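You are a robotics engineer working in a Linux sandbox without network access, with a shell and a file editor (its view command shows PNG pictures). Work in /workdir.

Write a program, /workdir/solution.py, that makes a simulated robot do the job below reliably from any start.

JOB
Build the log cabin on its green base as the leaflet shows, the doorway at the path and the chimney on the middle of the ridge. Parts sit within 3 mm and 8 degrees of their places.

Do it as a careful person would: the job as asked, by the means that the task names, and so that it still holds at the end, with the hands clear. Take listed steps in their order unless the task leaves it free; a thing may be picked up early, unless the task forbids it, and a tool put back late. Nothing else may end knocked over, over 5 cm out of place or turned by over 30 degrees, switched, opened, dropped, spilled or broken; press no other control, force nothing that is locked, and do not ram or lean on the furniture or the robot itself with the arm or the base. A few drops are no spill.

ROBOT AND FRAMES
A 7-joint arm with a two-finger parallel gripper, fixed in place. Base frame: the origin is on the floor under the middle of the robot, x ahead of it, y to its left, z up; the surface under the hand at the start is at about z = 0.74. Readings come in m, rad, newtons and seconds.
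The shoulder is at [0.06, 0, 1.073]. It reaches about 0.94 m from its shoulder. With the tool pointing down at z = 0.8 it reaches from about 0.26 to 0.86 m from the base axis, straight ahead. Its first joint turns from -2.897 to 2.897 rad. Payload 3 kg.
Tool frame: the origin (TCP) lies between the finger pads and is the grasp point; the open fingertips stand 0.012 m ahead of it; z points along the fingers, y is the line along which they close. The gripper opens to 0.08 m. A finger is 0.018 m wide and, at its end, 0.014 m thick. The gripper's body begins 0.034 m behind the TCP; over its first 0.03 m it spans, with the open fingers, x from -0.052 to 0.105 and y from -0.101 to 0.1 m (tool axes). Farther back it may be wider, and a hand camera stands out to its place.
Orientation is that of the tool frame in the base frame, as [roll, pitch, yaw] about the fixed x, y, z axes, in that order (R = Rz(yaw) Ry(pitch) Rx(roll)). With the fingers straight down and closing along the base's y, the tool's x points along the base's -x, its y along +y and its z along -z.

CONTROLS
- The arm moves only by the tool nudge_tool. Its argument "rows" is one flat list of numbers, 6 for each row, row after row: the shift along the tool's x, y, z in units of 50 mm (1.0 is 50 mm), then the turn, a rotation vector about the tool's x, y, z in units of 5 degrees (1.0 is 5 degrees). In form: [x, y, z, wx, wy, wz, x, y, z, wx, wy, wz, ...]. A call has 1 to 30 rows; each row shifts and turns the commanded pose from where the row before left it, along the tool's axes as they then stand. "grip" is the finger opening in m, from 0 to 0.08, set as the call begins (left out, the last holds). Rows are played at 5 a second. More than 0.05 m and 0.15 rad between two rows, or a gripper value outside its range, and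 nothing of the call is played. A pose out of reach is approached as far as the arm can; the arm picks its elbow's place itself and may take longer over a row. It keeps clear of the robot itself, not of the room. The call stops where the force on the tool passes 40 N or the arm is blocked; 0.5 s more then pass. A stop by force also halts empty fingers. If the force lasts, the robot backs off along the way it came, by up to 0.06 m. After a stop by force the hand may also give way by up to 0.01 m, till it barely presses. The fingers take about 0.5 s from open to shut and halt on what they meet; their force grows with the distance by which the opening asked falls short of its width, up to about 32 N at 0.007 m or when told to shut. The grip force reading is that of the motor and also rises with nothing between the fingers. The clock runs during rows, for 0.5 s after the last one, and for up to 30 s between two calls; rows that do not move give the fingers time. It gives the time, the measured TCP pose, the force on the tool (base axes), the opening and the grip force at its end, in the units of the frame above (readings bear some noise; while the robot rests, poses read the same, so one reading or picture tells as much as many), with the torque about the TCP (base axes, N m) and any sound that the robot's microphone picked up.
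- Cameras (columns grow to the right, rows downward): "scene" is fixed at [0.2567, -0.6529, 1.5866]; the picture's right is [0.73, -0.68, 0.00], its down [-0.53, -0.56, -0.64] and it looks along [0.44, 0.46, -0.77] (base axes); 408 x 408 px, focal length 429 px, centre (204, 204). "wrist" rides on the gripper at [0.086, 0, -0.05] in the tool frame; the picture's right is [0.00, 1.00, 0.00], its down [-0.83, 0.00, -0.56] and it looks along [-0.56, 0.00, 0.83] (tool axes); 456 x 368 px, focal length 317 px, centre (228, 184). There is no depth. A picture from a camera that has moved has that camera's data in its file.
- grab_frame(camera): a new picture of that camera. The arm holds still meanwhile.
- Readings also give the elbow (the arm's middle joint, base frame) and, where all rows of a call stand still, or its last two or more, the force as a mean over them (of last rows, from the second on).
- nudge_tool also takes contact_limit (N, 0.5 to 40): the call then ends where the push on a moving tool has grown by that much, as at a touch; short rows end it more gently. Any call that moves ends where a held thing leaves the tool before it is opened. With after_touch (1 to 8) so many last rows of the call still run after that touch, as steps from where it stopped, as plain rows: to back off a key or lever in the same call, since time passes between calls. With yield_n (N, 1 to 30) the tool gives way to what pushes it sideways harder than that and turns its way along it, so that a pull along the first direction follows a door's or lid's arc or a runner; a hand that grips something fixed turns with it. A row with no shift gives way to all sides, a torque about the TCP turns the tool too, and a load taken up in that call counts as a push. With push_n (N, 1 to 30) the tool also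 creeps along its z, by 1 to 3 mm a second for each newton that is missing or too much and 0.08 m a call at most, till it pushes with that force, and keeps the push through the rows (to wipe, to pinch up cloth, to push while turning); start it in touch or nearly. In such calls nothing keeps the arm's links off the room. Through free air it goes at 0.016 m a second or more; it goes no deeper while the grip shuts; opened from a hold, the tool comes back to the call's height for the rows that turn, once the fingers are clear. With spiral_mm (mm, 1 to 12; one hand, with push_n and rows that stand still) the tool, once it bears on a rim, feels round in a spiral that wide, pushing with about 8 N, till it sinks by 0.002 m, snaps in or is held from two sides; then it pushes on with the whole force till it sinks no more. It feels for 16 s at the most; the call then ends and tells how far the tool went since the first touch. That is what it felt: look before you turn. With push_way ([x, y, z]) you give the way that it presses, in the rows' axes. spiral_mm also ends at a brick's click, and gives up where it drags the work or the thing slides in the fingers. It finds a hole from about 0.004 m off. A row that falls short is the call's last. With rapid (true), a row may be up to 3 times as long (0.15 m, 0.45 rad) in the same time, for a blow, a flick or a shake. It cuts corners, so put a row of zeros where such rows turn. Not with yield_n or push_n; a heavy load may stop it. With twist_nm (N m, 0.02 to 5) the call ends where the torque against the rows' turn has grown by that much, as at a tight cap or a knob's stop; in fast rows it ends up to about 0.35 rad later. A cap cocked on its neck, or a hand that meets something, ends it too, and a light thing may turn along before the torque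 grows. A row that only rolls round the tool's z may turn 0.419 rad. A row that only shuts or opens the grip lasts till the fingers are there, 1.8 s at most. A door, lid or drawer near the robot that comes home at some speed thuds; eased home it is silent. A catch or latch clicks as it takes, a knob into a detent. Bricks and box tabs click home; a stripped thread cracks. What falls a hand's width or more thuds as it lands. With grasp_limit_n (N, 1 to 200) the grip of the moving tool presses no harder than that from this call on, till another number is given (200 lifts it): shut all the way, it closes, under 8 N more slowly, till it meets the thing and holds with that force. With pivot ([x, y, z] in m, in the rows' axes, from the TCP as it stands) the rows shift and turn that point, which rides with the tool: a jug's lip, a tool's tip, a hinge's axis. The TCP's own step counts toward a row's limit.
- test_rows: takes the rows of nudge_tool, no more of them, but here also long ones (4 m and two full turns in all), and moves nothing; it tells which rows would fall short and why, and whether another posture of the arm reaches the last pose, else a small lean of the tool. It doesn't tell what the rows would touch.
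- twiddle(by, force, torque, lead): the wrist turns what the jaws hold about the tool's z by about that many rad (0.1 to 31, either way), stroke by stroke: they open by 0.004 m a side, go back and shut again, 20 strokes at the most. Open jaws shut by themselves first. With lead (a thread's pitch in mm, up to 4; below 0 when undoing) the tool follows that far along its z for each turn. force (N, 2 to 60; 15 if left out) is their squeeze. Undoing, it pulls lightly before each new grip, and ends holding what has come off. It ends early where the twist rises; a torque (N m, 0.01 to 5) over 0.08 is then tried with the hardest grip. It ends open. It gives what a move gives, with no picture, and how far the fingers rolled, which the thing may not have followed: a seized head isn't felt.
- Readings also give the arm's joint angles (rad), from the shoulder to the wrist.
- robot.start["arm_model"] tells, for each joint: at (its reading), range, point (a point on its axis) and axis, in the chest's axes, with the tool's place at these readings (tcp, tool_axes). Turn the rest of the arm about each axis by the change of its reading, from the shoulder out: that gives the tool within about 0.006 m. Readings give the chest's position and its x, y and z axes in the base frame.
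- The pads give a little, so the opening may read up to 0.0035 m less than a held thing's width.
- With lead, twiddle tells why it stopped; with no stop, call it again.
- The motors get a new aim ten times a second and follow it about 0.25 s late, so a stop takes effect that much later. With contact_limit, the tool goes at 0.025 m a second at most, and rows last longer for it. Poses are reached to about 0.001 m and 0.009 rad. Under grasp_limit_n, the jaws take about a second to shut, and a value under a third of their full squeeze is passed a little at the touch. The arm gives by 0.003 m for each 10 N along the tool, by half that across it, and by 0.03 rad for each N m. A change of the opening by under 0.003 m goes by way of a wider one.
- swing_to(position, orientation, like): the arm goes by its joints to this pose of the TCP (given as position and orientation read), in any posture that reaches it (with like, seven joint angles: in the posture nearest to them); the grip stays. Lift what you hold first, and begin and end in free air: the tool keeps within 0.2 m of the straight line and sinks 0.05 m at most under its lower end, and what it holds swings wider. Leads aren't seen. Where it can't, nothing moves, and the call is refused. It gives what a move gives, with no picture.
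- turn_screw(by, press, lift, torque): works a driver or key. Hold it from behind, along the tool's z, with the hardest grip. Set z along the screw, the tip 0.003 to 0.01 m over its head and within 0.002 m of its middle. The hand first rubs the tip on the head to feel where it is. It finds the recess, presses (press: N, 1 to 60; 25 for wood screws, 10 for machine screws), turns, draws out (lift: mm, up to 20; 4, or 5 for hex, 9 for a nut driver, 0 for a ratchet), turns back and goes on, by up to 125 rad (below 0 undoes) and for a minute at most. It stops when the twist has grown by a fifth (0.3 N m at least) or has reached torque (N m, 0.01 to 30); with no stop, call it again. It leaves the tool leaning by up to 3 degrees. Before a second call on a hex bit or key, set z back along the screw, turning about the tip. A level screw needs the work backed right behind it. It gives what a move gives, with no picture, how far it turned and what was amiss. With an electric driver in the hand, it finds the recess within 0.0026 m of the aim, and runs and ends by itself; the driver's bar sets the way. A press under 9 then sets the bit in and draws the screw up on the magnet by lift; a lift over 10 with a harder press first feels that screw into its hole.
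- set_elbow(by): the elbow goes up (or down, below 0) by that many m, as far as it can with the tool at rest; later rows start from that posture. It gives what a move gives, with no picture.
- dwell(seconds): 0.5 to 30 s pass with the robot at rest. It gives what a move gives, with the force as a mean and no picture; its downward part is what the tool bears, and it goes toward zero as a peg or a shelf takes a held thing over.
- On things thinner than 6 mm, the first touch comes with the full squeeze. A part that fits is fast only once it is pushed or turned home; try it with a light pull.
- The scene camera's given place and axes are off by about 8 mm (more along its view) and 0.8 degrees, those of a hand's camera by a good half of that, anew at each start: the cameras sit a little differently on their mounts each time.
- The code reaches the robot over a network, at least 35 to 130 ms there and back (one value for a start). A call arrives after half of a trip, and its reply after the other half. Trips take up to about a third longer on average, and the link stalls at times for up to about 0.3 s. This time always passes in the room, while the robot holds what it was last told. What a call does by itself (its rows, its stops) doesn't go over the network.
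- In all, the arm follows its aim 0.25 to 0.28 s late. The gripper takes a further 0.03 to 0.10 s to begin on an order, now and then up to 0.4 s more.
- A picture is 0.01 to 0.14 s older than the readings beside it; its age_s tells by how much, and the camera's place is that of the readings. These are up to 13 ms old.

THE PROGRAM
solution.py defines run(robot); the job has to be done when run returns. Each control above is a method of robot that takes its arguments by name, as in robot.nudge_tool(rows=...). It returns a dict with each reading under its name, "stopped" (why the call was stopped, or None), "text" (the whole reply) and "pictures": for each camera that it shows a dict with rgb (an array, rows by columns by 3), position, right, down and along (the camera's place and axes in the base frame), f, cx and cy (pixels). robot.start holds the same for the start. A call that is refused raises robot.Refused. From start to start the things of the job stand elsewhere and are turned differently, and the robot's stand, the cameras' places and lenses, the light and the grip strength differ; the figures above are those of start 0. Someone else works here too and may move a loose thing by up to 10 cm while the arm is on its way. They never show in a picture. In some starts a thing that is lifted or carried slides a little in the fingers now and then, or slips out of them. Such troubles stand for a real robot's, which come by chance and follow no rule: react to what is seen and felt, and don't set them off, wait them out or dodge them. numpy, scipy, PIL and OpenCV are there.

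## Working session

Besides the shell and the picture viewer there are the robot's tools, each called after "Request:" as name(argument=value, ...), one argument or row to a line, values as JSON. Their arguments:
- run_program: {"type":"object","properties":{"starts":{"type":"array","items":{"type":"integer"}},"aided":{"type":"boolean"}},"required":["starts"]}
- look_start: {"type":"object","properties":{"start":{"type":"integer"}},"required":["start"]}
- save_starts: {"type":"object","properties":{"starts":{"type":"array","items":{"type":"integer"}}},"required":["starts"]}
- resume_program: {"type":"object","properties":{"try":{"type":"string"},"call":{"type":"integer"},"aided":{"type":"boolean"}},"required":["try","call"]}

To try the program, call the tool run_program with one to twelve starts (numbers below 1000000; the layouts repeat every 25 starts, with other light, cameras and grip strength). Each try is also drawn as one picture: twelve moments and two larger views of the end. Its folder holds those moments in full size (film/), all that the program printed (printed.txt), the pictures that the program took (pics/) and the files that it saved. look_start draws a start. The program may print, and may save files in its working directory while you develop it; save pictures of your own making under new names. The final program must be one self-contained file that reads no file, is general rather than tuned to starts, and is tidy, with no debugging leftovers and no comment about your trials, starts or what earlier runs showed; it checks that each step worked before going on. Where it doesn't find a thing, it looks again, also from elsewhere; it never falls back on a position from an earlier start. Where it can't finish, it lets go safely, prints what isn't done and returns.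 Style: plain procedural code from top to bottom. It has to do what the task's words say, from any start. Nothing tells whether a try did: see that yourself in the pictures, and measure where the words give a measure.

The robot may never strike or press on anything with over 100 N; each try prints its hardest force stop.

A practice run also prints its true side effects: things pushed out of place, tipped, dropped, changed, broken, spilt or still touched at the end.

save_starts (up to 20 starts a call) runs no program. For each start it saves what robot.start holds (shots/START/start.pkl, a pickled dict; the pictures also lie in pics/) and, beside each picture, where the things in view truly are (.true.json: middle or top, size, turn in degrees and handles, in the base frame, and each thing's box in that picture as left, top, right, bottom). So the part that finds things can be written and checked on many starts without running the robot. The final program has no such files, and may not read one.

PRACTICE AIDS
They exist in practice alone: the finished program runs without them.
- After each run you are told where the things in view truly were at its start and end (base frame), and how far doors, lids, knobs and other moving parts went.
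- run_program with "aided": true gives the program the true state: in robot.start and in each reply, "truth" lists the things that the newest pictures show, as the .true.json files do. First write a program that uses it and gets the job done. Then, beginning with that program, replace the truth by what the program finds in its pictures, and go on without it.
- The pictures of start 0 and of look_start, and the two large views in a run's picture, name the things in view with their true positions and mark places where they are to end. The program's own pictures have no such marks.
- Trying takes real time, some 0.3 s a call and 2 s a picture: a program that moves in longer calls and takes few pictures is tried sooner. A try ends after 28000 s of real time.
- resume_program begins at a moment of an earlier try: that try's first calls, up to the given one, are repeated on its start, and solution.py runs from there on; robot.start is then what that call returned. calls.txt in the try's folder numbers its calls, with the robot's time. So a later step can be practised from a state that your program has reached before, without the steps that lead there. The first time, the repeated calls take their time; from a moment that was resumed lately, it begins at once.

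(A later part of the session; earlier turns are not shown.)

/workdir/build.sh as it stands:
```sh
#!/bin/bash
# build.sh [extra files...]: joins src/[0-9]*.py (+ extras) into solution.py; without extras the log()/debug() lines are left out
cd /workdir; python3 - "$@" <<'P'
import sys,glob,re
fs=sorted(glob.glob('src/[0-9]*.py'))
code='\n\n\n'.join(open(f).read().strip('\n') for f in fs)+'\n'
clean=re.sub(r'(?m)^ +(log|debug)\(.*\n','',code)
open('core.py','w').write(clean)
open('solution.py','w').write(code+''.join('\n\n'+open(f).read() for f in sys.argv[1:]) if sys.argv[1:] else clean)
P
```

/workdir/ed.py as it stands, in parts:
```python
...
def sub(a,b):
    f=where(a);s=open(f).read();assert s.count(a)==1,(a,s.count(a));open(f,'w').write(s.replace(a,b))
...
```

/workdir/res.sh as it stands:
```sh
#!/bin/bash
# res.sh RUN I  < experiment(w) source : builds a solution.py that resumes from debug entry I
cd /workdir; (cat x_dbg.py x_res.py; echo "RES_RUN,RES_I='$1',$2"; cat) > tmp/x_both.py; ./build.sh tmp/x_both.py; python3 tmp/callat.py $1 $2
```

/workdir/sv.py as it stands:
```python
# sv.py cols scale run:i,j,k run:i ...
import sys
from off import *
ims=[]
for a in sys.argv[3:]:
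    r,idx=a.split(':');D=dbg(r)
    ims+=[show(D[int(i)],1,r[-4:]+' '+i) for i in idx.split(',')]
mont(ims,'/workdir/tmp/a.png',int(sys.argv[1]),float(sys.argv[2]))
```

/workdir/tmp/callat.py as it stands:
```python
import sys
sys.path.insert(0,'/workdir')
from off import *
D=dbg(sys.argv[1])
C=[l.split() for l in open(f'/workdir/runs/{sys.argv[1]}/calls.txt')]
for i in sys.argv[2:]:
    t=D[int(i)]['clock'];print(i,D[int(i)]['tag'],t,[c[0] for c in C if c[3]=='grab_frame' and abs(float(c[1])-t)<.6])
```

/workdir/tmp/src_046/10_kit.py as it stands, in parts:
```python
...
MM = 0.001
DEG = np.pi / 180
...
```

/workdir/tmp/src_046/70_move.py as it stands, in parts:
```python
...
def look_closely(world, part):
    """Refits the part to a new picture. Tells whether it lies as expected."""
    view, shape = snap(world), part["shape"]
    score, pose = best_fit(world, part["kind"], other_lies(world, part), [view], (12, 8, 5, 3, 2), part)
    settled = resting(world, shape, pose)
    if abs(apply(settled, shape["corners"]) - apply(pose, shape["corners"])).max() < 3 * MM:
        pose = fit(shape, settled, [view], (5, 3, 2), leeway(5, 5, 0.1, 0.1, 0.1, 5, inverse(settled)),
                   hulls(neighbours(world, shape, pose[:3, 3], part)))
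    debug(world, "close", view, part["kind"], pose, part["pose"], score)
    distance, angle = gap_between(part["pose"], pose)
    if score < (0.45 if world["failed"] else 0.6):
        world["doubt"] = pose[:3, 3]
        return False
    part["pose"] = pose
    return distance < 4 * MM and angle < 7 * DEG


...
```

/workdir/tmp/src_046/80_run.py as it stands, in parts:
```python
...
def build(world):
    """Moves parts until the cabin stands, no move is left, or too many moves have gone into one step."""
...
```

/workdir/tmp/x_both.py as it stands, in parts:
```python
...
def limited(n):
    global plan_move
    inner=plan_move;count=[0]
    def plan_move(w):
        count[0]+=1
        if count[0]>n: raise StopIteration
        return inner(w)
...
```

```bash
cd /workdir && grep "^17 " runs/046_start159/log.txt | head -4 | cut -c1-250; grep END runs/046_start154/log.txt; python3 sv.py 2 1.5 046_start159:75,76; ./lg.sh 046_start154 | cut -c1-330 | sed -n 1,60p
```

```text
17 roof panel t 677.9 from [693.7 -593.9 751.8] [0.01 -0.02 1.] stroke [-120. -10. 0.] [0.32 -0.47 -0.82]
17 roof panel t 709.6 from [696.5 -599.5 749.1] [0.02 0. 1.] stroke [-120. -10. 0.] [0.23 -0.67 -0.71]
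17 roof panel t 733.4 from [694.2 -593.5 751.9] [0. -0. 1.] stroke [-120. -10. 0.] [0.32 -0.47 -0.82]
17 roof panel t 763.2 from [696.8 -599.9 749.1] [0.02 0. 1.] stroke [-120. -10. 0.] [0.23 -0.67 -0.71]
END 2023.0 side 0.39 [0.1 -1.5 -0.2] 0.6 | side 0.26 [0.1 3.2 0.3] 2.4 | gabl 0.70 [-0.6 -0.1 0.2] 0.6 | gabl 0.63 [0.2 -0.3 0.1] 0.7 | roof 0.73 [-0.2 -0.3 0.1] 0.3 | roof 0.75 [0.6 0.2 0.3] 0.4 | chim 0.77 [0.3 0.3 0.4] 0.6
cal [0. 0. 0. 0. 0. 0. 0.85 0.89 0.85 0.86 0.8 0.76] 0 survey
found 19 mount [4.2 -5. -3.7 -0.5 0.3 -0.3] [634.8 -84.5 764.2]
1d t117 (605,37): c5=89 c6=82 h7=71 S3.5 R3.7 R4.0 R4.5 h8=62 S-0.3 k9=79
2e t161 (490,-236): c10=91 c11=91 h12=81 S3.3 R2.3 k13=84
7e t339 (552,-278): c30=88 c31=88 h32=78 S2.6 R-1.1 k33=67 k34=68
9s t416 (552,213): c39=86 c40=88 SHORT [-0.1 0.3 0.4 2.3 -0.2 0.6 -0.9] [564.2 166.8 863.4] stopped in row 7: the held thing left th DROPPED 433.4 [564.1 168.7 888.8] 0.0 ?41 ?42 seen side log [554.6 195.2 756.3] 0.76 k43=71
11e t513 (642,-278): c52=88 c53=89 h54=75 S0.1 k55=65 k56=63
12s t549 (597,213): c57=87 c58=89 h59=67(4/5) S-0.8 k60=69
13s t588 (554,195) up-0.0,1.0*: c61=80(2/1) c62=65 c63=78 aside h64=77 h65=79 S-0.2 ?66 ?67 leaning side log 0.32 0.37 [-0.12 -0.25 0.96] leaning side log 0.32 0.36 [0.61 -0.01 0.79] leaning side log 0.39 0.43 [0.11 -0.01 0.99] miss side log [681.7 207.2 772.2] 0.43 leaning side log 0.37 0.39 [-0.1 0. 0.99] seen side log [601.9 
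13s t642 (601,194) up1.0,0.0*: c68=83 c69=84 aside h70=28 h71=67(3/0) S0.6 ?72 ?73 seen side log [594.7 220.5 758.4] 0.79
17r t847 (705,-559)*: c90=83(3/1)
17r t860 (702,-556)*: c91=85 stroke [-1.9 -1.2 -3.7] [0.5, 1.5, 4.0] ?92 ?93 gone chimney [503.1 -398.3 770.8] 0.1 seen roof panel [653.6 -569.9 754.3] 0.84 ?94 miss chimney [469.8 -376.9 767.3] 0.67 ?95 seen chimney [474.1 -381.5 771.2] 0.8
17r t963 (653,-569)*: c96=82 stroke [0.1 -0.9 -3.4] [1.0, -2.0, 3.5] ?97 ?98 seen roof panel [556.9 -571.9 751.7] 0.86
17r t1025 (556,-571)*: c99=93 aside h100=95(1/7) h101=94 S-0.1 ?102 ?103 seen roof panel [323.1 -486.5 752.1] 0.85
18c t1108 (474,-381): c108=92 c109=94 SHORT [-0.2 0.2 0. 2.1 0. 0.8 -1.6] [629.6 -106.3 947.7] stopped in row 20: the held thing left t DROPPED 1129.2 [629. -108.9 971.4] 0.0 ?110 ?111 seen chimney [720.5 -194.9 753.6] 0.82 k112=79
18c t1140 (720,-194) up-1.0,0.0*: c113=68 stroke [31.3 29.2 -16.2] [-2.4, -0.1, 2.8] stopped in row 29: the force on the tool changed by as much ?114 ?115 seen chimney [714.1 -199.6 753.9] 0.73
18c t1178 (714,-199) up-1.0,-0.0*: c116=67 stroke [19.7 3.9 -8.2] [-0.2, -1.2, 0.4] ?117 ?118 seen chimney [697. -210.5 753.1] 0.78
18c t1228 (697,-210) up-1.0,0.0*: c119=63 stroke [0.8 1.1 -11.2] [0.1, -0.2, -0.6] ?120 ?121 seen chimney [683.8 -220. 753.4] 0.79
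18c t1260 (683,-220) up-1.0,0.0*: c122=67 stroke [-0.8 -0.6 -1.9] [-0.3, 0.0, -0.4] ?123 ?124 seen chimney [665.9 -228.5 753.7] 0.76
18c t1289 (665,-228) up-1.0,0.0*: c125=66 stroke [1.6 0.3 -4.5] [-0.6, 0.1, 0.4] ?126 ?127 seen chimney [663.7 -238.1 754.] 0.77
18c t1318 (663,-238) up-1.0,0.0*: c128=67 stroke [-0.83 0.6 -0.19] [-0.6, 2.3, 4.8] ?129 ?130 seen chimney [654.8 -246.5 754.8] 0.75
18c t1345 (654,-246) up-1.0,0.0*: c131=91 c132=92 aside h133=77 h134=38(1/6) S-0.1 ?135 ?136 seen chimney [583.5 -285. 762.5] 0.83
18c t1387 (583,-285) up-1.0,0.0*: c137=79(4/5)
18c t1403 (584,-283) up-1.0,-0.0*: c138=76(4/5)
18c t1413 (582,-287) up1.0,-0.0*: c139=80 c140=83 aside h141=82 h142=73 S0.7 ?143 ?144 seen chimney [583.5 -285.5 770.1] 0.81
18c t1458 (583,-285): c145=90 c146=95 h147=88 S2.9 h148=90 S2.6 h149=90 S2.6 h150=92 S2.8 h151=92 S2.8 h152=92 S2.7 h153=91 S3.4 h154=92 S1.9 k155=90 k156=84 k157=83 WRONG [17]
17c t1549 (635,-83)*: c158=95 c159=94 aside h160=92 h161=92 S-0.9 ?162 ?163 seen chimney [643.1 114.8 770.8] 0.83
17r t1588 (636,-115) up0.0,0.5: c164=89 c165=93 h166=92 S-1.0 k167=85(2/0) k168=82(2/0) k169=84(2/0) WRONG [15, 17]
15r t1639 (635,-49) up0.0,-0.5*: c170=80 c171=85 aside h172=90 h173=95 S-0.0 ?174 ?175 seen roof panel [362.9 -345. 752.4] 0.85
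15r t1680 (634,-115) up0.0,0.5*: c176=89 c177=94 aside h178=89 h179=91 S0.3 ?180 ?181 seen roof panel [623.8 -384.9 760.8] 0.85
15g t1724 (564,-82): c182=93 c183=91 h184=93 S-0.2 k185=88 k186=83 k187=86 WRONG [14]
14g t1766 (706,-81)*: c188=92 c189=93 aside h190=92 h191=94 S-0.1 ?192 ?193 seen gable [402.1 274.8 761.5] 0.89
14g t1812 (563,-84): c194=92 c195=93 h196=93 S5.4 R4.2 R0.7 k197=90
16r t1883 (362,-345): c202=93 c203=95 h204=87 S1.6 k205=84 k206=81
END 2023.0 side 0.39 [0.1 -1.5 -0.2] 0.6 | side 0.26 [0.1 3.2 0.3] 2.4 | gabl 0.70 [-0.6 -0.1 0.2] 0.6 | gabl 0.63 [0.2 -0.3 0.1] 0.7 | roof 0.73 [-0.2 -0.3 0.1] 0.3 | roof 0.75 [0.6 0.2 0.3] 0.4 | chim 0.77 [0.3 0.3 0.4] 0.6
```

View /workdir/tmp/a.png

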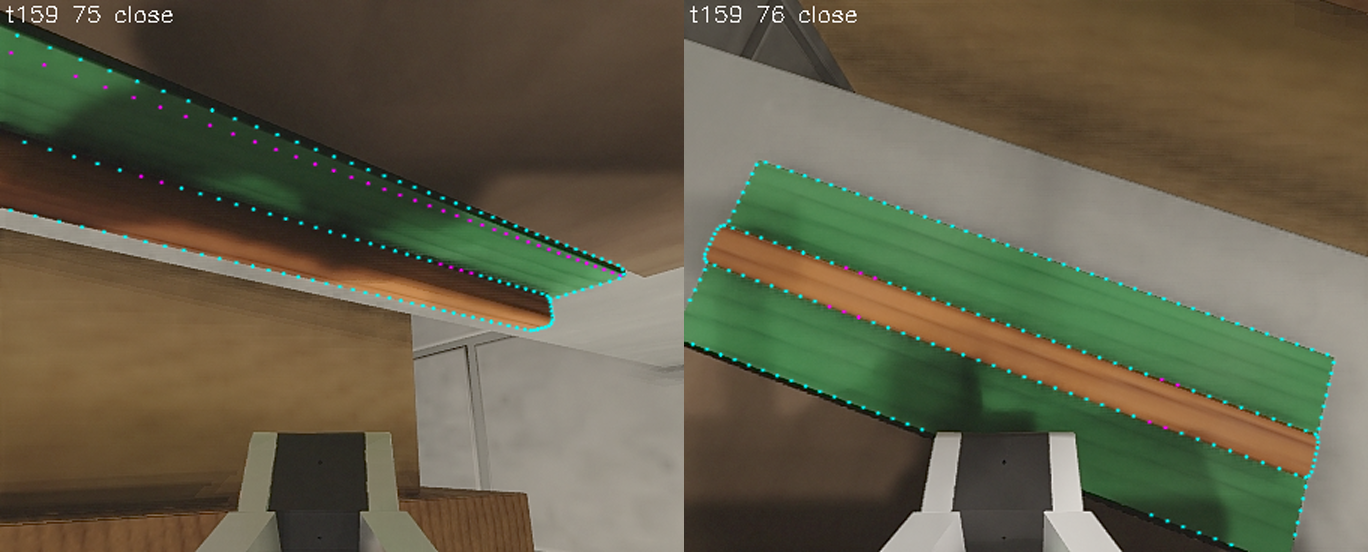

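```bash
cd /workdir && cat src/20_arm.py; cat ed.py
```

```text
# ---------------------------------------------------------------- the arm

UPPER_ARM, FOREARM, WRIST_OFFSET, HAND_LENGTH = 0.327, 0.393, 0.088, 0.207
DOWN = np.diag([-1.0, 1.0, -1.0, 1.0])
TIP = 12 * MM       # from the grasp point to the fingertips
WIDE_OPEN = 0.08
FINGER_REACH = 0.938    # from the shoulder to the farthest spot on the table that the fingertips can press
HALF_TABLE = 0.58   # the room's origin is on the table's middle line, as far back as the leaflet's foot
SAG = 25 * MM       # room for a carried part to slide down and tip in the fingers


def hand_body_points():
    """Points on the palm, the cameras and the wrist, in the tool frame."""
    palm = [(x, y, min(-34, 11 - abs(y) / 2)) for x in (-20, 0, 20) for y in np.linspace(-101, 101, 21)]
    flanks = grid((-30, 30), np.linspace(-103, 103, 9), (-60, -85, -112))
    camera = [(x, y, z) for x, z in ((35, -34), (52, -34), (70, -36), (88, -44), (106, -59), (106, -88))
              for y in (-16, 0, 16)]
    bracket = [(x, y, z) for x, z in ((-36, -36), (-53, -45), (-53, -70)) for y in (-36, -18, 0, 18, 36)]
    wrist = [(55 * np.cos(a), 55 * np.sin(a), z)
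             for a in np.arange(12) * np.pi / 6 for z in (-130, -180, -230, -290)]
    return np.vstack([palm, flanks, camera, bracket, wrist]) * MM


HAND_BODY = hand_body_points()
KNUCKLE = np.array([(56 * np.cos(a), y, 56 * np.sin(a)) for a in np.arange(2, 7) * np.pi / 6 for y in range(-45, 136, 20)]) * MM
FINGER_GRID = grid((-9, -3, 3, 9), (0, 0.5, 1), (12, 6, 0, -10, -22)) * (MM, 1, MM)


def finger_points(opening):
    points = FINGER_GRID.copy()
    points[:, 1] = opening / 2 + points[:, 1] * (14 * MM + 0.26 * (TIP - points[:, 2]))
    return np.vstack([points, points * (1, -1, 1)])


def finger_solids(opening):
    """The fingers, a little enlarged, for masking them out of pictures."""
    inner = opening / MM / 2 - 0.8
    section = np.array([(inner, 13.5), (inner + 16, 13.5), (inner + 22, -6), (inner + 40, -40), (inner, -40)])
    return [prism(section * (side, 1), 0, -11.5, 11.5) for side in (-1, 1)]


def tool_pose(reading):
    pose = shift(*reading["position"])
    pose[:3, :3] = Rotation.from_euler("xyz", reading["orientation"]).as_matrix()
    return pose


def wrist_place(world, poses):
    """For one tool pose or many: the wrist as seen from the shoulder, and the direction from it to the hand's axis."""
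    z = poses[..., :3, 2]
    arm = poses[..., :3, 3] - HAND_LENGTH * z - world["shoulder"]
    out = arm - (arm * z).sum(-1, keepdims=True) * z
    out /= np.linalg.norm(out, axis=-1, keepdims=True)
    return arm - WRIST_OFFSET * out, out


def knuckle_points(world, pose):
    """Points on the end of the forearm, which stands out to the left of the wrist."""
    wrist, out = wrist_place(world, pose)
    return world["shoulder"] + wrist + KNUCKLE @ [out, np.cross(out, pose[:3, 2]), pose[:3, 2]]


def arm_posture(world, poses):
    """For one tool pose or many: the distance from shoulder to wrist, the hand's turn away from the arm's plane,
    its lean away from the robot, and its bend down from the forearm."""
    x, y, z, place = (poses[..., :3, k] for k in range(4))
    wrist, out = wrist_place(world, poses)
    stretch = np.linalg.norm(wrist, axis=-1)
    twist = wrap(np.arctan2(-(out * y).sum(-1), -(out * x).sum(-1)), 45 * DEG)
    outward = np.arcsin(np.clip((z * place)[..., :2].sum(-1) / np.linalg.norm(place[..., :2], axis=-1), -1, 1))
    corner = np.arccos(np.minimum((stretch ** 2 + FOREARM ** 2 - UPPER_ARM ** 2) / (2 * stretch * FOREARM), 1))
    return stretch, twist, outward, 78 * DEG + np.arcsin(wrist[..., 2] / stretch) - corner - outward


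def reachable(world, poses):
    stretch, twist, outward, bend = arm_posture(world, poses)
    return (stretch > 0.235) & (stretch < 0.708) & (abs(twist - 45 * DEG) < 149 * DEG) & (outward > -0.58) & (bend > -0.45)


def clearance(world, points, ignore=None):
    """Least distance from points to the table, the walls and the things around."""
    least = points[:, 2].min() - world["table"]
    in_room = apply(inverse(world["room"]), points)
    least = min(least, HALF_TABLE - 0.03 - in_room[:, 1].max(), 0.2 - in_room[:, 0].max())
    low, high = points.min(0), points.max(0)
    for thing in [world["workbench"], world["leaflet"], world["base"]] + world["boards"] + world["loose"] + world["built"]:
        shape = thing["shape"]
        corners = apply(thing["pose"], shape["corners"])
        if thing is not ignore and max((corners.min(0) - high).max(), (low - corners.max(0)).max()) < least:
            local = apply(inverse(thing["pose"]), points)
            least = min([least] + [outside(solid, local).min() for solid in shape["hull"]])
    return least


def hand_points(world, opening):
    """Points on the hand and on the part that it holds, in the tool frame."""
    points = [HAND_BODY, finger_points(opening)]
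    if world["held"]:
        load = apply(world["hold"], world["held"]["shape"]["samples"][::5, 0])
        points += [load, load - SAG * world["aim"][2, :3]]
    return np.vstack(points)


def play(world, path, **options):
    """Moves the tool through the poses, one a row. Tells whether it went all the way."""
    path = [pose for a, b in zip([world["aim"]] + path, path) for pose in straight(a, b, 0.049, 0.148)]
    for first in range(0, len(path), 30):
        poses = [world["aim"]] + path[first:first + 30]
        steps = np.array([step_between(a, b) for a, b in zip(poses, poses[1:])])
        rows = steps / np.repeat([0.05, 5 * DEG], 3)
        reading = world["robot"].nudge_tool(rows=rows.round(6).ravel().tolist(), **options)
        world.update(reading=reading, tool=tool_pose(reading), aim=poses[-1])
        distance, angle = gap_between(world["tool"], world["aim"])
        log("   FORCE", reading["clock"], reading["stopped"], reading["wrist_force"], world["tool"][:3, 3] / MM) if reading["stopped"] and "changed by" not in reading["stopped"] and "left" not in reading["stopped"] else 0
        if reading["stopped"] or distance > 8 * MM or angle > 3 * DEG:
            world["aim"] = world["tool"]
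            return False
    return True


def straight(start, goal, pace=0.03, angle=0.1):
    """Poses along a straight line, at most one pace and one angle apart."""
    step = step_between(start, goal)
    count = int(max(np.linalg.norm(step[:3]) / pace, np.linalg.norm(step[3:]) / angle)) + 1
    return [stepped(start, step * (k + 1) / count) for k in range(count)]


def polar(pose):
    """A tool pose as bearing, radius, height, turn about the vertical and lean (two numbers)."""
    lean = np.cross((0, 0, -1), pose[:3, 2])
    lean *= np.arccos(np.clip(-pose[2, 2], -1, 1)) / max(np.linalg.norm(lean), 1e-9)
    bearing = heading(pose[:3, 3])
    yaw = wrap(heading(-(turn(*-lean) @ pose)[:3, 0]), bearing + 45 * DEG)
    return np.array([bearing, np.hypot(*pose[:2, 3]), pose[2, 3], yaw, lean[0], lean[1]])


def sweep(start, goal):
    """Poses on an arc round the robot. The wrist turns the way its joint allows, and only while the hand leans little."""
    ends = [polar(start), polar(goal)]
    raised = [np.r_[end[:4], end[4:] / max(np.linalg.norm(end[4:]) / (32 * DEG), 1)] for end in ends]
    path = []
    for first, last in zip(ends[:1] + raised, raised + ends[1:]):
        change = last - first
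        way = np.linalg.norm([change[0] * max(first[1], last[1]), change[1], change[2]])
        count = np.ceil(max(way / 0.045, (abs(change[3]) + np.linalg.norm(change[4:])) / 0.14))
        for bearing, radius, z, yaw, lean_x, lean_y in np.linspace(first, last, int(count) + 1)[1:]:
            path.append(shift(radius * np.cos(bearing), radius * np.sin(bearing), z)
                        @ turn(lean_x, lean_y) @ turn(z=yaw) @ DOWN)
    return path or [goal]


def drawn_in(world, pose):
    """The pose, moved towards or away from the robot as far as the arm's length asks for."""
    outward = pose[:2, 3] / np.linalg.norm(pose[:2, 3])
    for _ in range(60):
        stretch = arm_posture(world, pose)[0]
        if 0.23 < stretch < 0.711:
            break
        pose = shift(*outward * np.sign(0.5 - stretch) * 3 * MM) @ pose
    return pose


def route(world, goal, opening):
    """The lowest way to the goal that keeps the hand and its load clear."""
    start = world["aim"]
    points = hand_points(world, max(opening, world["reading"]["gripper_width"]))
    floor = world["table"] + (0 if world["held"] else 44) * MM
    best, best_room = None, -np.inf
    for height in start[2, 3] + np.arange(0, 0.3, 0.015):
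        up, over = (drawn_in(world, shift(z=max(0, height - pose[2, 3])) @ pose) for pose in (start, goal))
        across = [drawn_in(world, pose) for pose in sweep(up, over)]
        checks = [np.vstack([apply(pose, points), knuckle_points(world, pose)])
                  for a, b in zip([up] + across, across) for pose in straight(a, b, 0.016)]
        room = min(min(clearance(world, check), check[:, 2].min() - floor) for check in checks)
        if room > best_room + MM:
            best, best_room = straight(start, up) + [up] + across + [over] + straight(over, goal), room
        if room > 14 * MM:
            break
    return best


def take_reading(world, reading):
    world.update(reading=reading, tool=tool_pose(reading), aim=tool_pose(reading))


def shoulder_twist(world):
    return abs(world["reading"]["joint angles"][0] - heading(world["tool"][:3, 3]))


def wound_up(world):
    """Whether the shoulder or the wrist has turned over, which brings it near its limits."""
    return shoulder_twist(world) > 1.5 or abs(world["reading"]["joint angles"][4]) > 2.1


def unwind(world):
    """Brings the arm, high over the table, back into a posture with the elbow up."""
    bearing = heading(world["base"]["pose"][:3, 3])
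    rest = turn(z=bearing) @ shift(0.5, 0, world["table"] + 0.38) @ DOWN
    above = shift(z=(rest - world["aim"])[2, 3]) @ world["aim"]
    play(world, [drawn_in(world, pose) for pose in straight(world["aim"], above)])
    play(world, route(world, rest, 0))
    if world["tool"][2, 3] > rest[2, 3] - 0.12:
        try:
            take_reading(world, world["robot"].set_elbow(by=0.2))
            take_reading(world, world["robot"].swing_to(
                position=rest[:3, 3].tolist(), orientation=Rotation.from_matrix(rest[:3, :3]).as_euler("xyz").tolist(),
                like=[bearing, 0, 0, 2.2, 0, 1.2, -0.8]))
        except world["robot"].Refused:
            log("   REFUSED swing", np.array(world["reading"]["joint angles"]))
            print("The arm keeps its posture.")
    log("   unwound", np.array(world["reading"]["joint angles"]))


def travel(world, goal, **options):
    """Goes to the goal with the elbow up, unwinding the arm where that is needed. Tells whether it got there."""
    for second_time in (False, True):
        if second_time or wound_up(world):
            unwind(world)
        elif shoulder_twist(world) > 0.5 and not world["held"]:
            log("   elbow", np.array(world["reading"]["joint angles"]), world["tool"][:3, 3] / MM, world["reading"]["clock"], quiet=True)
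            take_reading(world, world["robot"].set_elbow(by=0.1))
            log("   elbow", np.array(world["reading"]["joint angles"]), world["tool"][:3, 3] / MM, world["reading"]["clock"], quiet=True)
        arrived = play(world, route(world, goal, options.get("grip", 0)), **options)
        log("   SHORT", np.array(world["reading"]["joint angles"]), world["tool"][:3, 3] / MM, (world["reading"]["stopped"] or "")[:40], quiet=arrived)
        if world["reading"]["stopped"] or arrived and (world["held"] or not wound_up(world)):
            break
    return arrived


def steer(world, goal, points, tolerance):
    """Corrects the aim until these points of the tool frame stand where the goal puts them."""
    for _ in range(8):
        errors = (apply(world["tool"], points) - apply(goal, points)) * (1, 1, 0.5)
        if np.linalg.norm(errors, axis=1).max() < tolerance:
            break
        if not play(world, [stepped(world["aim"], 0.6 * step_between(world["tool"], goal))]):
            return False
    return True


def slide(world, way, pace, **options):
    """Shifts the aim in a straight line."""
    return play(world, straight(world["aim"], shift(*way) @ world["aim"], pace), **options)


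def set_grip(world, opening):
    play(world, [world["aim"]] * 4, grip=opening)
    return world["reading"]["gripper_width"]
import re,glob
def where(a):
    fs=[f for f in sorted(glob.glob('/workdir/src/*.py')) if a in open(f).read()];assert len(fs)==1,(a,fs);return fs[0]
def sub(a,b):
    f=where(a);s=open(f).read();assert s.count(a)==1,(a,s.count(a));open(f,'w').write(s.replace(a,b))
def func(new,name=None):
    name=name or re.search(r'def (\w+)',new).group(1);f=where('def '+name+'(');s=open(f).read().rstrip('\n')
    m=re.search(r'^def '+name+r'\(.*?(?=\n\n\n|\Z)',s,re.S|re.M)
    s=s[:m.start()]+new.strip('\n')+s[m.end():];open(f,'w').write(re.sub(r'\n{4,}','\n\n\n',s).strip('\n')+'\n')
```

```bash
cd /workdir && grep -n "def new_world" -A16 src/*.py; cat src/50_find.py
```

```text
src/40_base.py:43:def new_world(robot):
src/40_base.py-44-    start = robot.start
src/40_base.py-45-    tool = tool_pose(start)
src/40_base.py-46-    picture = start["pictures"]["wrist"]
src/40_base.py-47-    cast = colour_cast([picture["rgb"]])
src/40_base.py-48-    return {"robot": robot, "reading": start, "tool": tool, "aim": tool, "table": 0.74,
src/40_base.py-49-            "shoulder": np.add(start["chest position"], start["arm_model"]["point"][1]),
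src/40_base.py-50-            "cast": cast, "lens": inverse(tool) @ make_view(picture, cast)["camera"], "mount": np.eye(4),
src/40_base.py-51-            "room": shift(0.85, 0, 0.74), "base": make_thing("base", shift(0.7, 0, 0.74 + LAWN * MM)),
src/40_base.py-52-            "leaflet": make_thing("leaflet", shift(0.85, 0, 0.74)),
src/40_base.py-53-            "workbench": make_thing("workbench", shift(0.85, -0.54, 0.74)),
src/40_base.py-54-            "boards": [], "loose": [], "built": [], "held": None, "hold": None, "failed": [],
src/40_base.py-55-            "doubt": None, "hunch": (0, None)}
src/40_base.py-56-
src/40_base.py-57-
src/40_base.py-58-def fit_leaflet(world, views):
src/40_base.py-59-    """Finds the leaflet's pose as the one whose rim has bright paper inside it: first its foot, then its sides."""
# ---------------------------------------------------------------- finding the loose parts

FAR_REACH = (14, 9, 6, 4, 2)    # how far (px) edges are sought in each round of a fit from a rough guess
CELL = 2 * MM
PLAN_X = np.arange(-280, 96) * CELL
PLAN_Y = np.arange(-330, 270) * CELL


def ground(world, points, things=()):
    """Height of the table, or of the highest board, lawn or other given thing, under each point."""
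    heights = np.zeros(len(points))
    level = points * (1, 1, 0) + (0, 0, world["table"])
    far = 1000
    for solids, pose in [(SHAPES["base"]["hull"][:1], world["base"]["pose"])] + hulls(world["boards"] + list(things)):
        back = inverse(pose)
        hits = first_hit(solids, apply(back, (0, 0, world["table"] + far)), apply(back, level))
        heights = np.maximum(heights, far * (1 - hits))
    return world["table"] + heights


def make_plan(world, views, height, hiders=()):
    """A plan of the table at a height over the ground: its points, and where and how well each view shows them."""
    xs, ys = (axis[::2] + CELL / 2 for axis in (PLAN_X, PLAN_Y))
    points = apply(world["room"], grid(xs, ys, (0,)))
    points[:, 2] = ground(world, points) + height
    hiders = hulls([world["leaflet"], world["base"]] + world["built"] + list(hiders))
    layers = []
    for view in views:
        rays = view["camera"][:3, 3] - points
        beyond = points - rays * min(height, 10 * MM) / rays[:, 2:]
        weight = in_sight(view, beyond, hiders) * (rays[:, 2] / np.linalg.norm(rays, axis=1)) ** 6
        layers.append(np.c_[project(view, points), weight].reshape(len(xs), -1, 3))
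    return {"points": cv2.resize(points.reshape(len(xs), -1, 3), None, fx=2, fy=2), "layers": layers}


def plan_map(plan, images):
    """The images, one for each of the plan's views, merged into one seen from above."""
    total, weights = 0, 1e-4
    for image, layer in zip(images, plan["layers"]):
        layer = cv2.resize(layer, None, fx=2, fy=2)
        total, weights = total + pick_pixels(image, layer[..., :2]) * layer[..., 2], weights + layer[..., 2]
    return (total / weights).astype(np.float32)


def missing(world, kind):
    """How many parts of this kind are neither built in nor found."""
    return sum(step == kind for step, _ in STEPS) - sum(thing["kind"] == kind for thing in world["loose"] + world["built"])


def find_workbench(world, views):
    """Finds the line where the grey table ends on the right, and from that the table's middle."""
    grey = plan_map(make_plan(world, views, 0), [view["maps"]["grey"] for view in views])
    lines = grid(np.arange(-0.645, -0.5, MM), np.arange(-0.15, 0.15, 0.003))
    rows = np.nonzero((PLAN_X > -0.52) & (PLAN_X < -0.05))[0][::4]
    cells = np.dstack(np.broadcast_arrays((lines[:, :1] + lines[:, 1:] * PLAN_X[rows] - PLAN_Y[0]) / CELL, rows))
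    y, yaw = lines[np.argmax((pick_pixels(grey, cells + (1.5, 0)) - pick_pixels(grey, cells - (1.5, 0))).sum(1))]
    edge = world["room"] @ shift(y=y) @ turn(z=yaw)
    world["workbench"]["pose"] = edge @ shift(step_between(edge, world["leaflet"]["pose"])[0])
    world["room"] = world["workbench"]["pose"] @ shift(y=HALF_TABLE)


def find_boards(world, views):
    plan = make_plan(world, views, BOARD * MM, [world["workbench"]])
    brown = plan_map(plan, [view["maps"]["board"] for view in views]) > 0.6
    brown = cv2.morphologyEx(brown.astype(np.uint8), cv2.MORPH_OPEN, np.ones((5, 5)))
    count, labels = cv2.connectedComponents(cv2.dilate(brown, np.ones((21, 21))))
    for label in range(1, count):
        points = plan["points"][(labels == label) & (brown > 0)]
        (x, y), (length, width), angle = cv2.minAreaRect((points[:, :2] / MM).astype(np.float32))
        if min(length, width) > 150:
            slab = [box(-length / 2, length / 2, -width / 2, width / 2, -BOARD, 0, "board")]
            pose = shift(x * MM, y * MM, world["table"] + BOARD * MM) @ turn(z=angle * DEG)
            world["boards"].append({"kind": "board", "shape": make_shape(slab, slab, ()), "pose": pose})


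def level_pose(world, shape, place, yaw, lie):
    """The shape in this lie, on the ground as high as it is at the place."""
    rise = ground(world, place[None])[0] - apply(lie, shape["corners"])[:, 2].min()
    return shift(*place[:2], rise) @ turn(z=yaw) @ lie


def resting(world, shape, pose, things=()):
    """The pose in which the shape comes to rest, tilted where it lies across an edge or on the things."""
    points = apply(pose, shape["samples"][:, 0])
    arms = points - pose[:3, 3]
    rise, about_x, about_y = linprog((1, 0, 0), np.c_[-np.ones(len(arms)), -arms[:, 1], arms[:, 0]],
                                     points[:, 2] - ground(world, points, things),
                                     bounds=[(-1, 1), (-0.3, 0.3), (-0.3, 0.3)]).x
    return shift(*pose[:3, 3] + (0, 0, rise)) @ turn(about_x, about_y) @ shift(*-pose[:3, 3]) @ pose


def neighbours(world, shape, place, ignore=None):
    """The base and the parts, as far as they lie near the shape at this place."""
    return [thing for thing in [world["base"]] + world["loose"] + world["built"] if thing is not ignore
            and np.linalg.norm((thing["pose"][:3, 3] - place)[:2]) < shape["radius"] + thing["shape"]["radius"] + 0.05]


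def footprint(shape, turning):
    """A pattern that answers to the shape, seen from above, with a free margin round it."""
    half = int(shape["radius"] / CELL) + 6
    inside = np.zeros((2 * half + 1, 2 * half + 1), np.uint8)
    corners = cv2.convexHull(np.round(8 * (apply(turning, shape["corners"])[:, 1::-1] / CELL + half)).astype(np.int32))
    cv2.fillConvexPoly(inside, corners, 1, shift=3)
    near, far = (cv2.dilate(inside, cv2.getStructuringElement(cv2.MORPH_ELLIPSE, (k, k))) for k in (3, 11))
    return (inside / inside.sum() - 0.6 * (far - near) / (far - near).sum()).astype(np.float32)


def candidates(world, plan, image, shape):
    """Places and yaws where the plan's image looks like the shape, the best first."""
    best, yaws = np.zeros((2, *image.shape), np.float32)
    for yaw in np.arange(0, np.pi, 5 * MM / shape["radius"]):
        answer = cv2.filter2D(image, -1, footprint(shape, turn(z=yaw)), borderType=cv2.BORDER_CONSTANT)
        yaws[answer > best] = yaw + heading(world["room"][:3, 0])
        best = np.maximum(best, answer)
    peaks = (best == cv2.dilate(best, np.ones((7, 7)))) & (best > 0.25)
    order = np.argsort(-best[peaks])
    return zip(plan["points"][peaks][order], yaws[peaks][order])


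def buried(shape, pose, things):
    """The share of the shape's edges that lie inside the things."""
    points, _, normals_a, normals_b = shape["samples"][::2].transpose(1, 0, 2)
    points = apply(pose, points - 2 * MM * (normals_a + normals_b))
    return sum(np.mean(outside(solid, apply(inverse(thing["pose"]), points)) < -MM)
               for thing in things for solid in thing["shape"]["solids"])


def best_fit(world, kind, guesses, views, reaches, ignore=None):
    """The score and the pose with which a part of this kind fits the views best, starting from each guess."""
    shape = SHAPES[kind]
    views = [view for view in views if in_sight(view, apply(guesses[0], shape["samples"][::9, 0])).mean() > 0.2]
    around = neighbours(world, shape, guesses[0][:3, 3], ignore)
    fits = [fit_closely(shape, guess, views, reaches, leeway(20, 20, 2.5, 2, 2, 15, inverse(guess)), hulls(around))
            for k, guess in enumerate(guesses) if not any(np.allclose(guess, other, atol=MM) for other in guesses[:k])]
    return max(((score - 2 * buried(shape, pose, around), pose) for score, pose in fits), key=lambda entry: entry[0])


def note_part(world, kind, score, pose):
    """Adds a loose part if its fit is good enough. Tells whether it did."""
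    seen = score > (0.72 if kind == "chimney" else 0.5)
    log("   seen" if seen else "   miss", kind, pose[:3, 3] / MM, round(score, 2), quiet=score < 0.4 or seen and score > 0.65 and not world["built"])
    if seen:
        world["loose"].append(make_thing(kind, pose))
    elif score > world["hunch"][0]:
        world["hunch"] = score, pose[:3, 3]
    return seen


def leaning_fit(world, kind, rough, yaw, views):
    """The best fit near the rough pose for a part that may lean on something at any angle."""
    shape, place = SHAPES[kind], rough[:3, 3]
    views = sorted(views, key=lambda view: np.linalg.norm(project(view, place[None]) - view["centre"]))[:3]
    lies = [turn(y=pitch * DEG) @ turn(x=roll * DEG) for pitch in (0, 15, -15, 30, -30, 50, -50)
            for roll in range(0, 180 if "log" in kind else 360, 30) if abs(pitch) * shape["radius"] < 3.5]
    pose = best_fit(world, kind, [rough] + [level_pose(world, shape, place, yaw, lie) for lie in lies], views, FAR_REACH)[1]
    for _ in range(2):
        nearby = [shift(z=rise * MM) @ pose @ turn(*np.array(tilt) * DEG)
                  for rise in (0, 6, -6) for tilt in ((0, 0), (15, 0), (-15, 0), (0, 7), (0, -7))]
        nearby += [pose @ shift(share * shape["radius"]) for share in (0.15, -0.15, 0.3, -0.3)]
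        score, pose = best_fit(world, kind, nearby, views, FAR_REACH[1:])
    return score, pose


def find_coloured(world, views, plan, kind):
    """Adds the missing parts of this kind that the views show."""
    shape, colour = SHAPES[kind], SHAPES[kind]["colours"][0]
    alike = hulls(world["loose"] + [part for part in world["built"] if part["shape"]["colours"][0] == colour])
    image = plan_map(plan, [view["maps"][colour] * unexplained(view, alike) for view in views])
    known, misses = len(world["loose"]), 0
    for place, yaw in candidates(world, plan, image, shape):
        if missing(world, kind) == 0 or misses > 5:
            break
        if all(outside(solid, apply(inverse(pose), place[None])) > 7 * MM
               for solids, pose in hulls(world["loose"][known:]) for solid in solids):
            guesses = [level_pose(world, shape, place, yaw, lie) for lie in LIES[kind]]
            guesses += [resting(world, shape, guess, things)
                        for things in ([], neighbours(world, shape, place)) for guess in guesses]
            fits = [best_fit(world, kind, guesses + [shift(*place) @ turn(z=yaw)], views, FAR_REACH)]
            if 0.3 + 0.02 * misses < fits[0][0] < 0.65:
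                fits.append(leaning_fit(world, kind, fits[0][1], yaw, views))
                log("   leaning", kind, round(fits[0][0], 2), round(fits[1][0], 2), fits[1][1][2, :3])
            misses += not note_part(world, kind, *max(fits, key=lambda entry: entry[0]))


def grey_edges(world, view):
    """Sharp edges of grey surfaces that belong to no known thing."""
    mask = unexplained(view, hulls(world["loose"] + world["built"] + [world["leaflet"]]))
    for thing in world["boards"] + [world["base"]]:
        off = unexplained(view, hulls([thing]))
        mask &= off | cv2.erode(1 - off, np.ones((17, 17)))
    fine = abs(cv2.GaussianBlur(view["light"], (0, 0), 0.8) - cv2.GaussianBlur(view["light"], (0, 0), 2.5))
    return ramp(fine, 0.015, 0.08) * cv2.erode(np.float32(view["maps"]["grey"]) * mask, np.ones((3, 3)))


def chimney_fit(world, views, place, lies):
    """The chimney's best fit near the place, from the lies in which its outline runs along the most edges."""
    shape = SHAPES["chimney"]
    showing = [view for view in views if in_sight(view, place[None])[0]]
    steps = grid(np.arange(-24, 25, 1.5), np.arange(-24, 25, 1.5), (0,)) * MM
    found = [scan(shape, level_pose(world, shape, place, yaw * DEG, lie), showing, steps)
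             for lie in lies for yaw in range(0, 180 if abs(lie[2, 2]) > 0.99 else 360, 12)]
    found.sort(key=lambda entry: -entry[0])
    guesses = [guess for _, pose in found[:5] for guess in (pose, resting(world, shape, pose))]
    return best_fit(world, "chimney", guesses, views, (4, 3, 2))


def find_chimney(world, views, plan):
    """Adds the chimney, which is as grey as the table, if the views show it."""
    image = plan_map(plan, [grey_edges(world, view) for view in views])
    image = cv2.GaussianBlur(image, (0, 0), 9)
    xx, xy, yy = (cv2.Sobel(image, -1, 2 - k, k) * 20 for k in range(3))
    spots = -(xx + yy) / 2 - np.hypot((xx - yy) / 2, xy)
    in_reach = (np.linalg.norm(plan["points"] - world["shoulder"], axis=2) < FINGER_REACH) & (abs(PLAN_Y) < HALF_TABLE - 0.02)
    rows, columns = np.nonzero((spots == cv2.dilate(spots, np.ones((15, 15)))) & (spots > 0.005) & in_reach)
    for k in np.argsort(-spots[rows, columns])[:6]:
        fits = [chimney_fit(world, views, plan["points"][rows[k], columns[k]], LIES["chimney"])]
        if 0.45 < fits[0][0] < 0.75:
            leaning = [turn(*axis * angle * DEG) for axis in np.eye(2) for angle in (18, 74, 102, 162)]
            fits.append(chimney_fit(dict(world, boards=[]), views, fits[0][1][:3, 3], leaning))
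        if note_part(world, "chimney", *max(fits, key=lambda entry: entry[0])):
            return
```

```bash
cd /workdir && python3 - <<'E'
from ed import *
sub('''    """Refits the part to a new picture. Tells whether it lies as expected."""''','''    """Refits the part to a new picture. Tells whether it lies as expected, more leniently if it did not the last time."""''')
sub('''    part["pose"] = pose
    return distance < 4 * MM and angle < 7 * DEG''','''    part.update(pose=pose, shifted=max(distance / (4 * MM), angle / (7 * DEG)) > (2.5 if part.get("shifted") else 1))
    return not part["shifted"]''')
E
grep -n "def make_thing" -A3 src/*.py; grep -n "doubted" src/*.py
./res.sh 046_start159 76 <<'E'
def experiment(w): limited(12);build(w)
E
```

```text
src/10_kit.py:236:def make_thing(kind, pose):
src/10_kit.py-237-    return {"kind": kind, "shape": SHAPES[kind], "pose": pose, "doubted": False}
src/10_kit.py-238-
src/10_kit.py-239-
src/10_kit.py:237:    return {"kind": kind, "shape": SHAPES[kind], "pose": pose, "doubted": False}
src/55_survey.py:16:    lost = [part for part in world["loose"] if part["doubted"] or gone(world, part, views)]
src/70_move.py:52:    part["doubted"] = True
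src/70_move.py:263:    move["part"]["doubted"] = True
src/80_run.py:123:            world.update(loose=[dict(part, doubted=True) for part in world["loose"]], failed=[])
76 close 733.4 ['409']
```

Request:
resume_program(
  try="046_start159",
  call=409,
)

```text
start 159: the program ran to its end; ended at 1045 s after 103 calls; force stops 0; side effects: none; picture: runs/047_start159/film.png
truly, at the start (base frame, m): cabin base middle [0.665, -0.099, 0.757], turned -88.0 degrees; side wall log middle [0.548, 0.2, 0.759], turned -85.0 degrees; side wall log middle [0.593, 0.204, 0.759], turned -85.0 degrees; side wall log middle [0.638, 0.208, 0.759], turned -85.0 degrees; side wall log middle [0.682, 0.212, 0.759], turned -85.0 degrees; side wall log middle [0.727, 0.216, 0.759], turned -85.0 degrees; side wall log middle [0.772, 0.22, 0.759], turned -85.0 degrees; door log middle [0.462, 0.08, 0.75], turned -90.0 degrees; end wall log middle [0.475, -0.257, 0.75], turned -76.0 degrees; door log middle [0.614, 0.045, 0.759], turned 147.0 degrees; end wall log middle [0.607, -0.292, 0.759], turned -91.0 degrees; door log middle [0.704, 0.069, 0.759], turned -85.0 degrees; end wall log middle [0.652, -0.293, 0.759], turned -91.0 degrees; door log middle [0.766, 0.075, 0.759], turned -85.0 degrees; end wall log middle [0.697, -0.293, 0.759], turned -91.0 degrees; cabin gable middle [0.562, -0.475, 0.77], turned -94.0 degrees
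truly, at the end (base frame, m): cabin base middle [0.665, -0.099, 0.757], turned -88.0 degrees; side wall log middle [0.682, -0.139, 0.803], turned -178.0 degrees; side wall log middle [0.679, -0.058, 0.822], turned -178.0 degrees; side wall log middle [0.679, -0.058, 0.803], turned -178.0 degrees; side wall log middle [0.682, -0.138, 0.783], turned -178.0 degrees; side wall log middle [0.682, -0.138, 0.822], turned -178.0 degrees; door log middle [0.611, -0.141, 0.793], turned -88.0 degrees; end wall log middle [0.752, -0.096, 0.774], turned 92.0 degrees; end wall log middle [0.609, -0.101, 0.812], turned -88.0 degrees; door log middle [0.611, -0.141, 0.774], turned -88.0 degrees; end wall log middle [0.751, -0.096, 0.812], turned -88.0 degrees; door log middle [0.608, -0.061, 0.774], turned -88.0 degrees; end wall log middle [0.752, -0.096, 0.793], turned -88.0 degrees; cabin gable middle [0.751, -0.096, 0.843], turned -89.0 degrees; roof panel middle [0.68, -0.065, 0.853], turned 2.0 degrees; cabin gable middle [0.609, -0.1, 0.843], turned -88.0 degrees
```

```bash
cd /workdir && ./lg.sh 047_start159 all | cut -c1-300; cat runs/047_start159/printed.txt | tail -3
python3 - <<'E'
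from ed import *
sub('''"pose": pose, "doubted": False}''','''"pose": pose, "doubted": False, "shifted": False}''')
sub('''part.get("shifted")''','''part["shifted"]''')
E
./build.sh x_dbg.py
```

```text
17r t733 (696,-599)*: c0=83(7/3)
17r t762 (694,-593)*: c1=70(7/3) stroke [0.4 -2. 2.1] [1.7, -0.2, 5.1] ?2 ?3 seen roof panel [597.2 -605.7 752.1] 0.86
17r t822 (597,-605)*: c4=88 stroke [-1.4 -0.6 -0.3] [1.5, -2.6, 2.8] ?5 ?6 seen roof panel [479.9 -587. 751.6] 0.88
17r t884 (479,-587)*: c7=93 stroke [6.4 -27.6 -0.5] [-0.7, 0.7, 1.0] stopped in row 14: the force on the tool changed by as much ?8 ?9 seen roof panel [474. -582.4 752.2] 0.83
17r t930 (474,-582)*: c10=87 aside h11=55(6/7) h12=85(4/3) S-0.2 ?13 ?14 seen roof panel [410.1 -489.6 752.7] 0.86
17r t972 (410,-489): c15=90 c16=95 h17=91 S0.2 k18=83
18c t1012 (416,-252): c19=93 c20=91 h21=81 S0.7 k22=86
```

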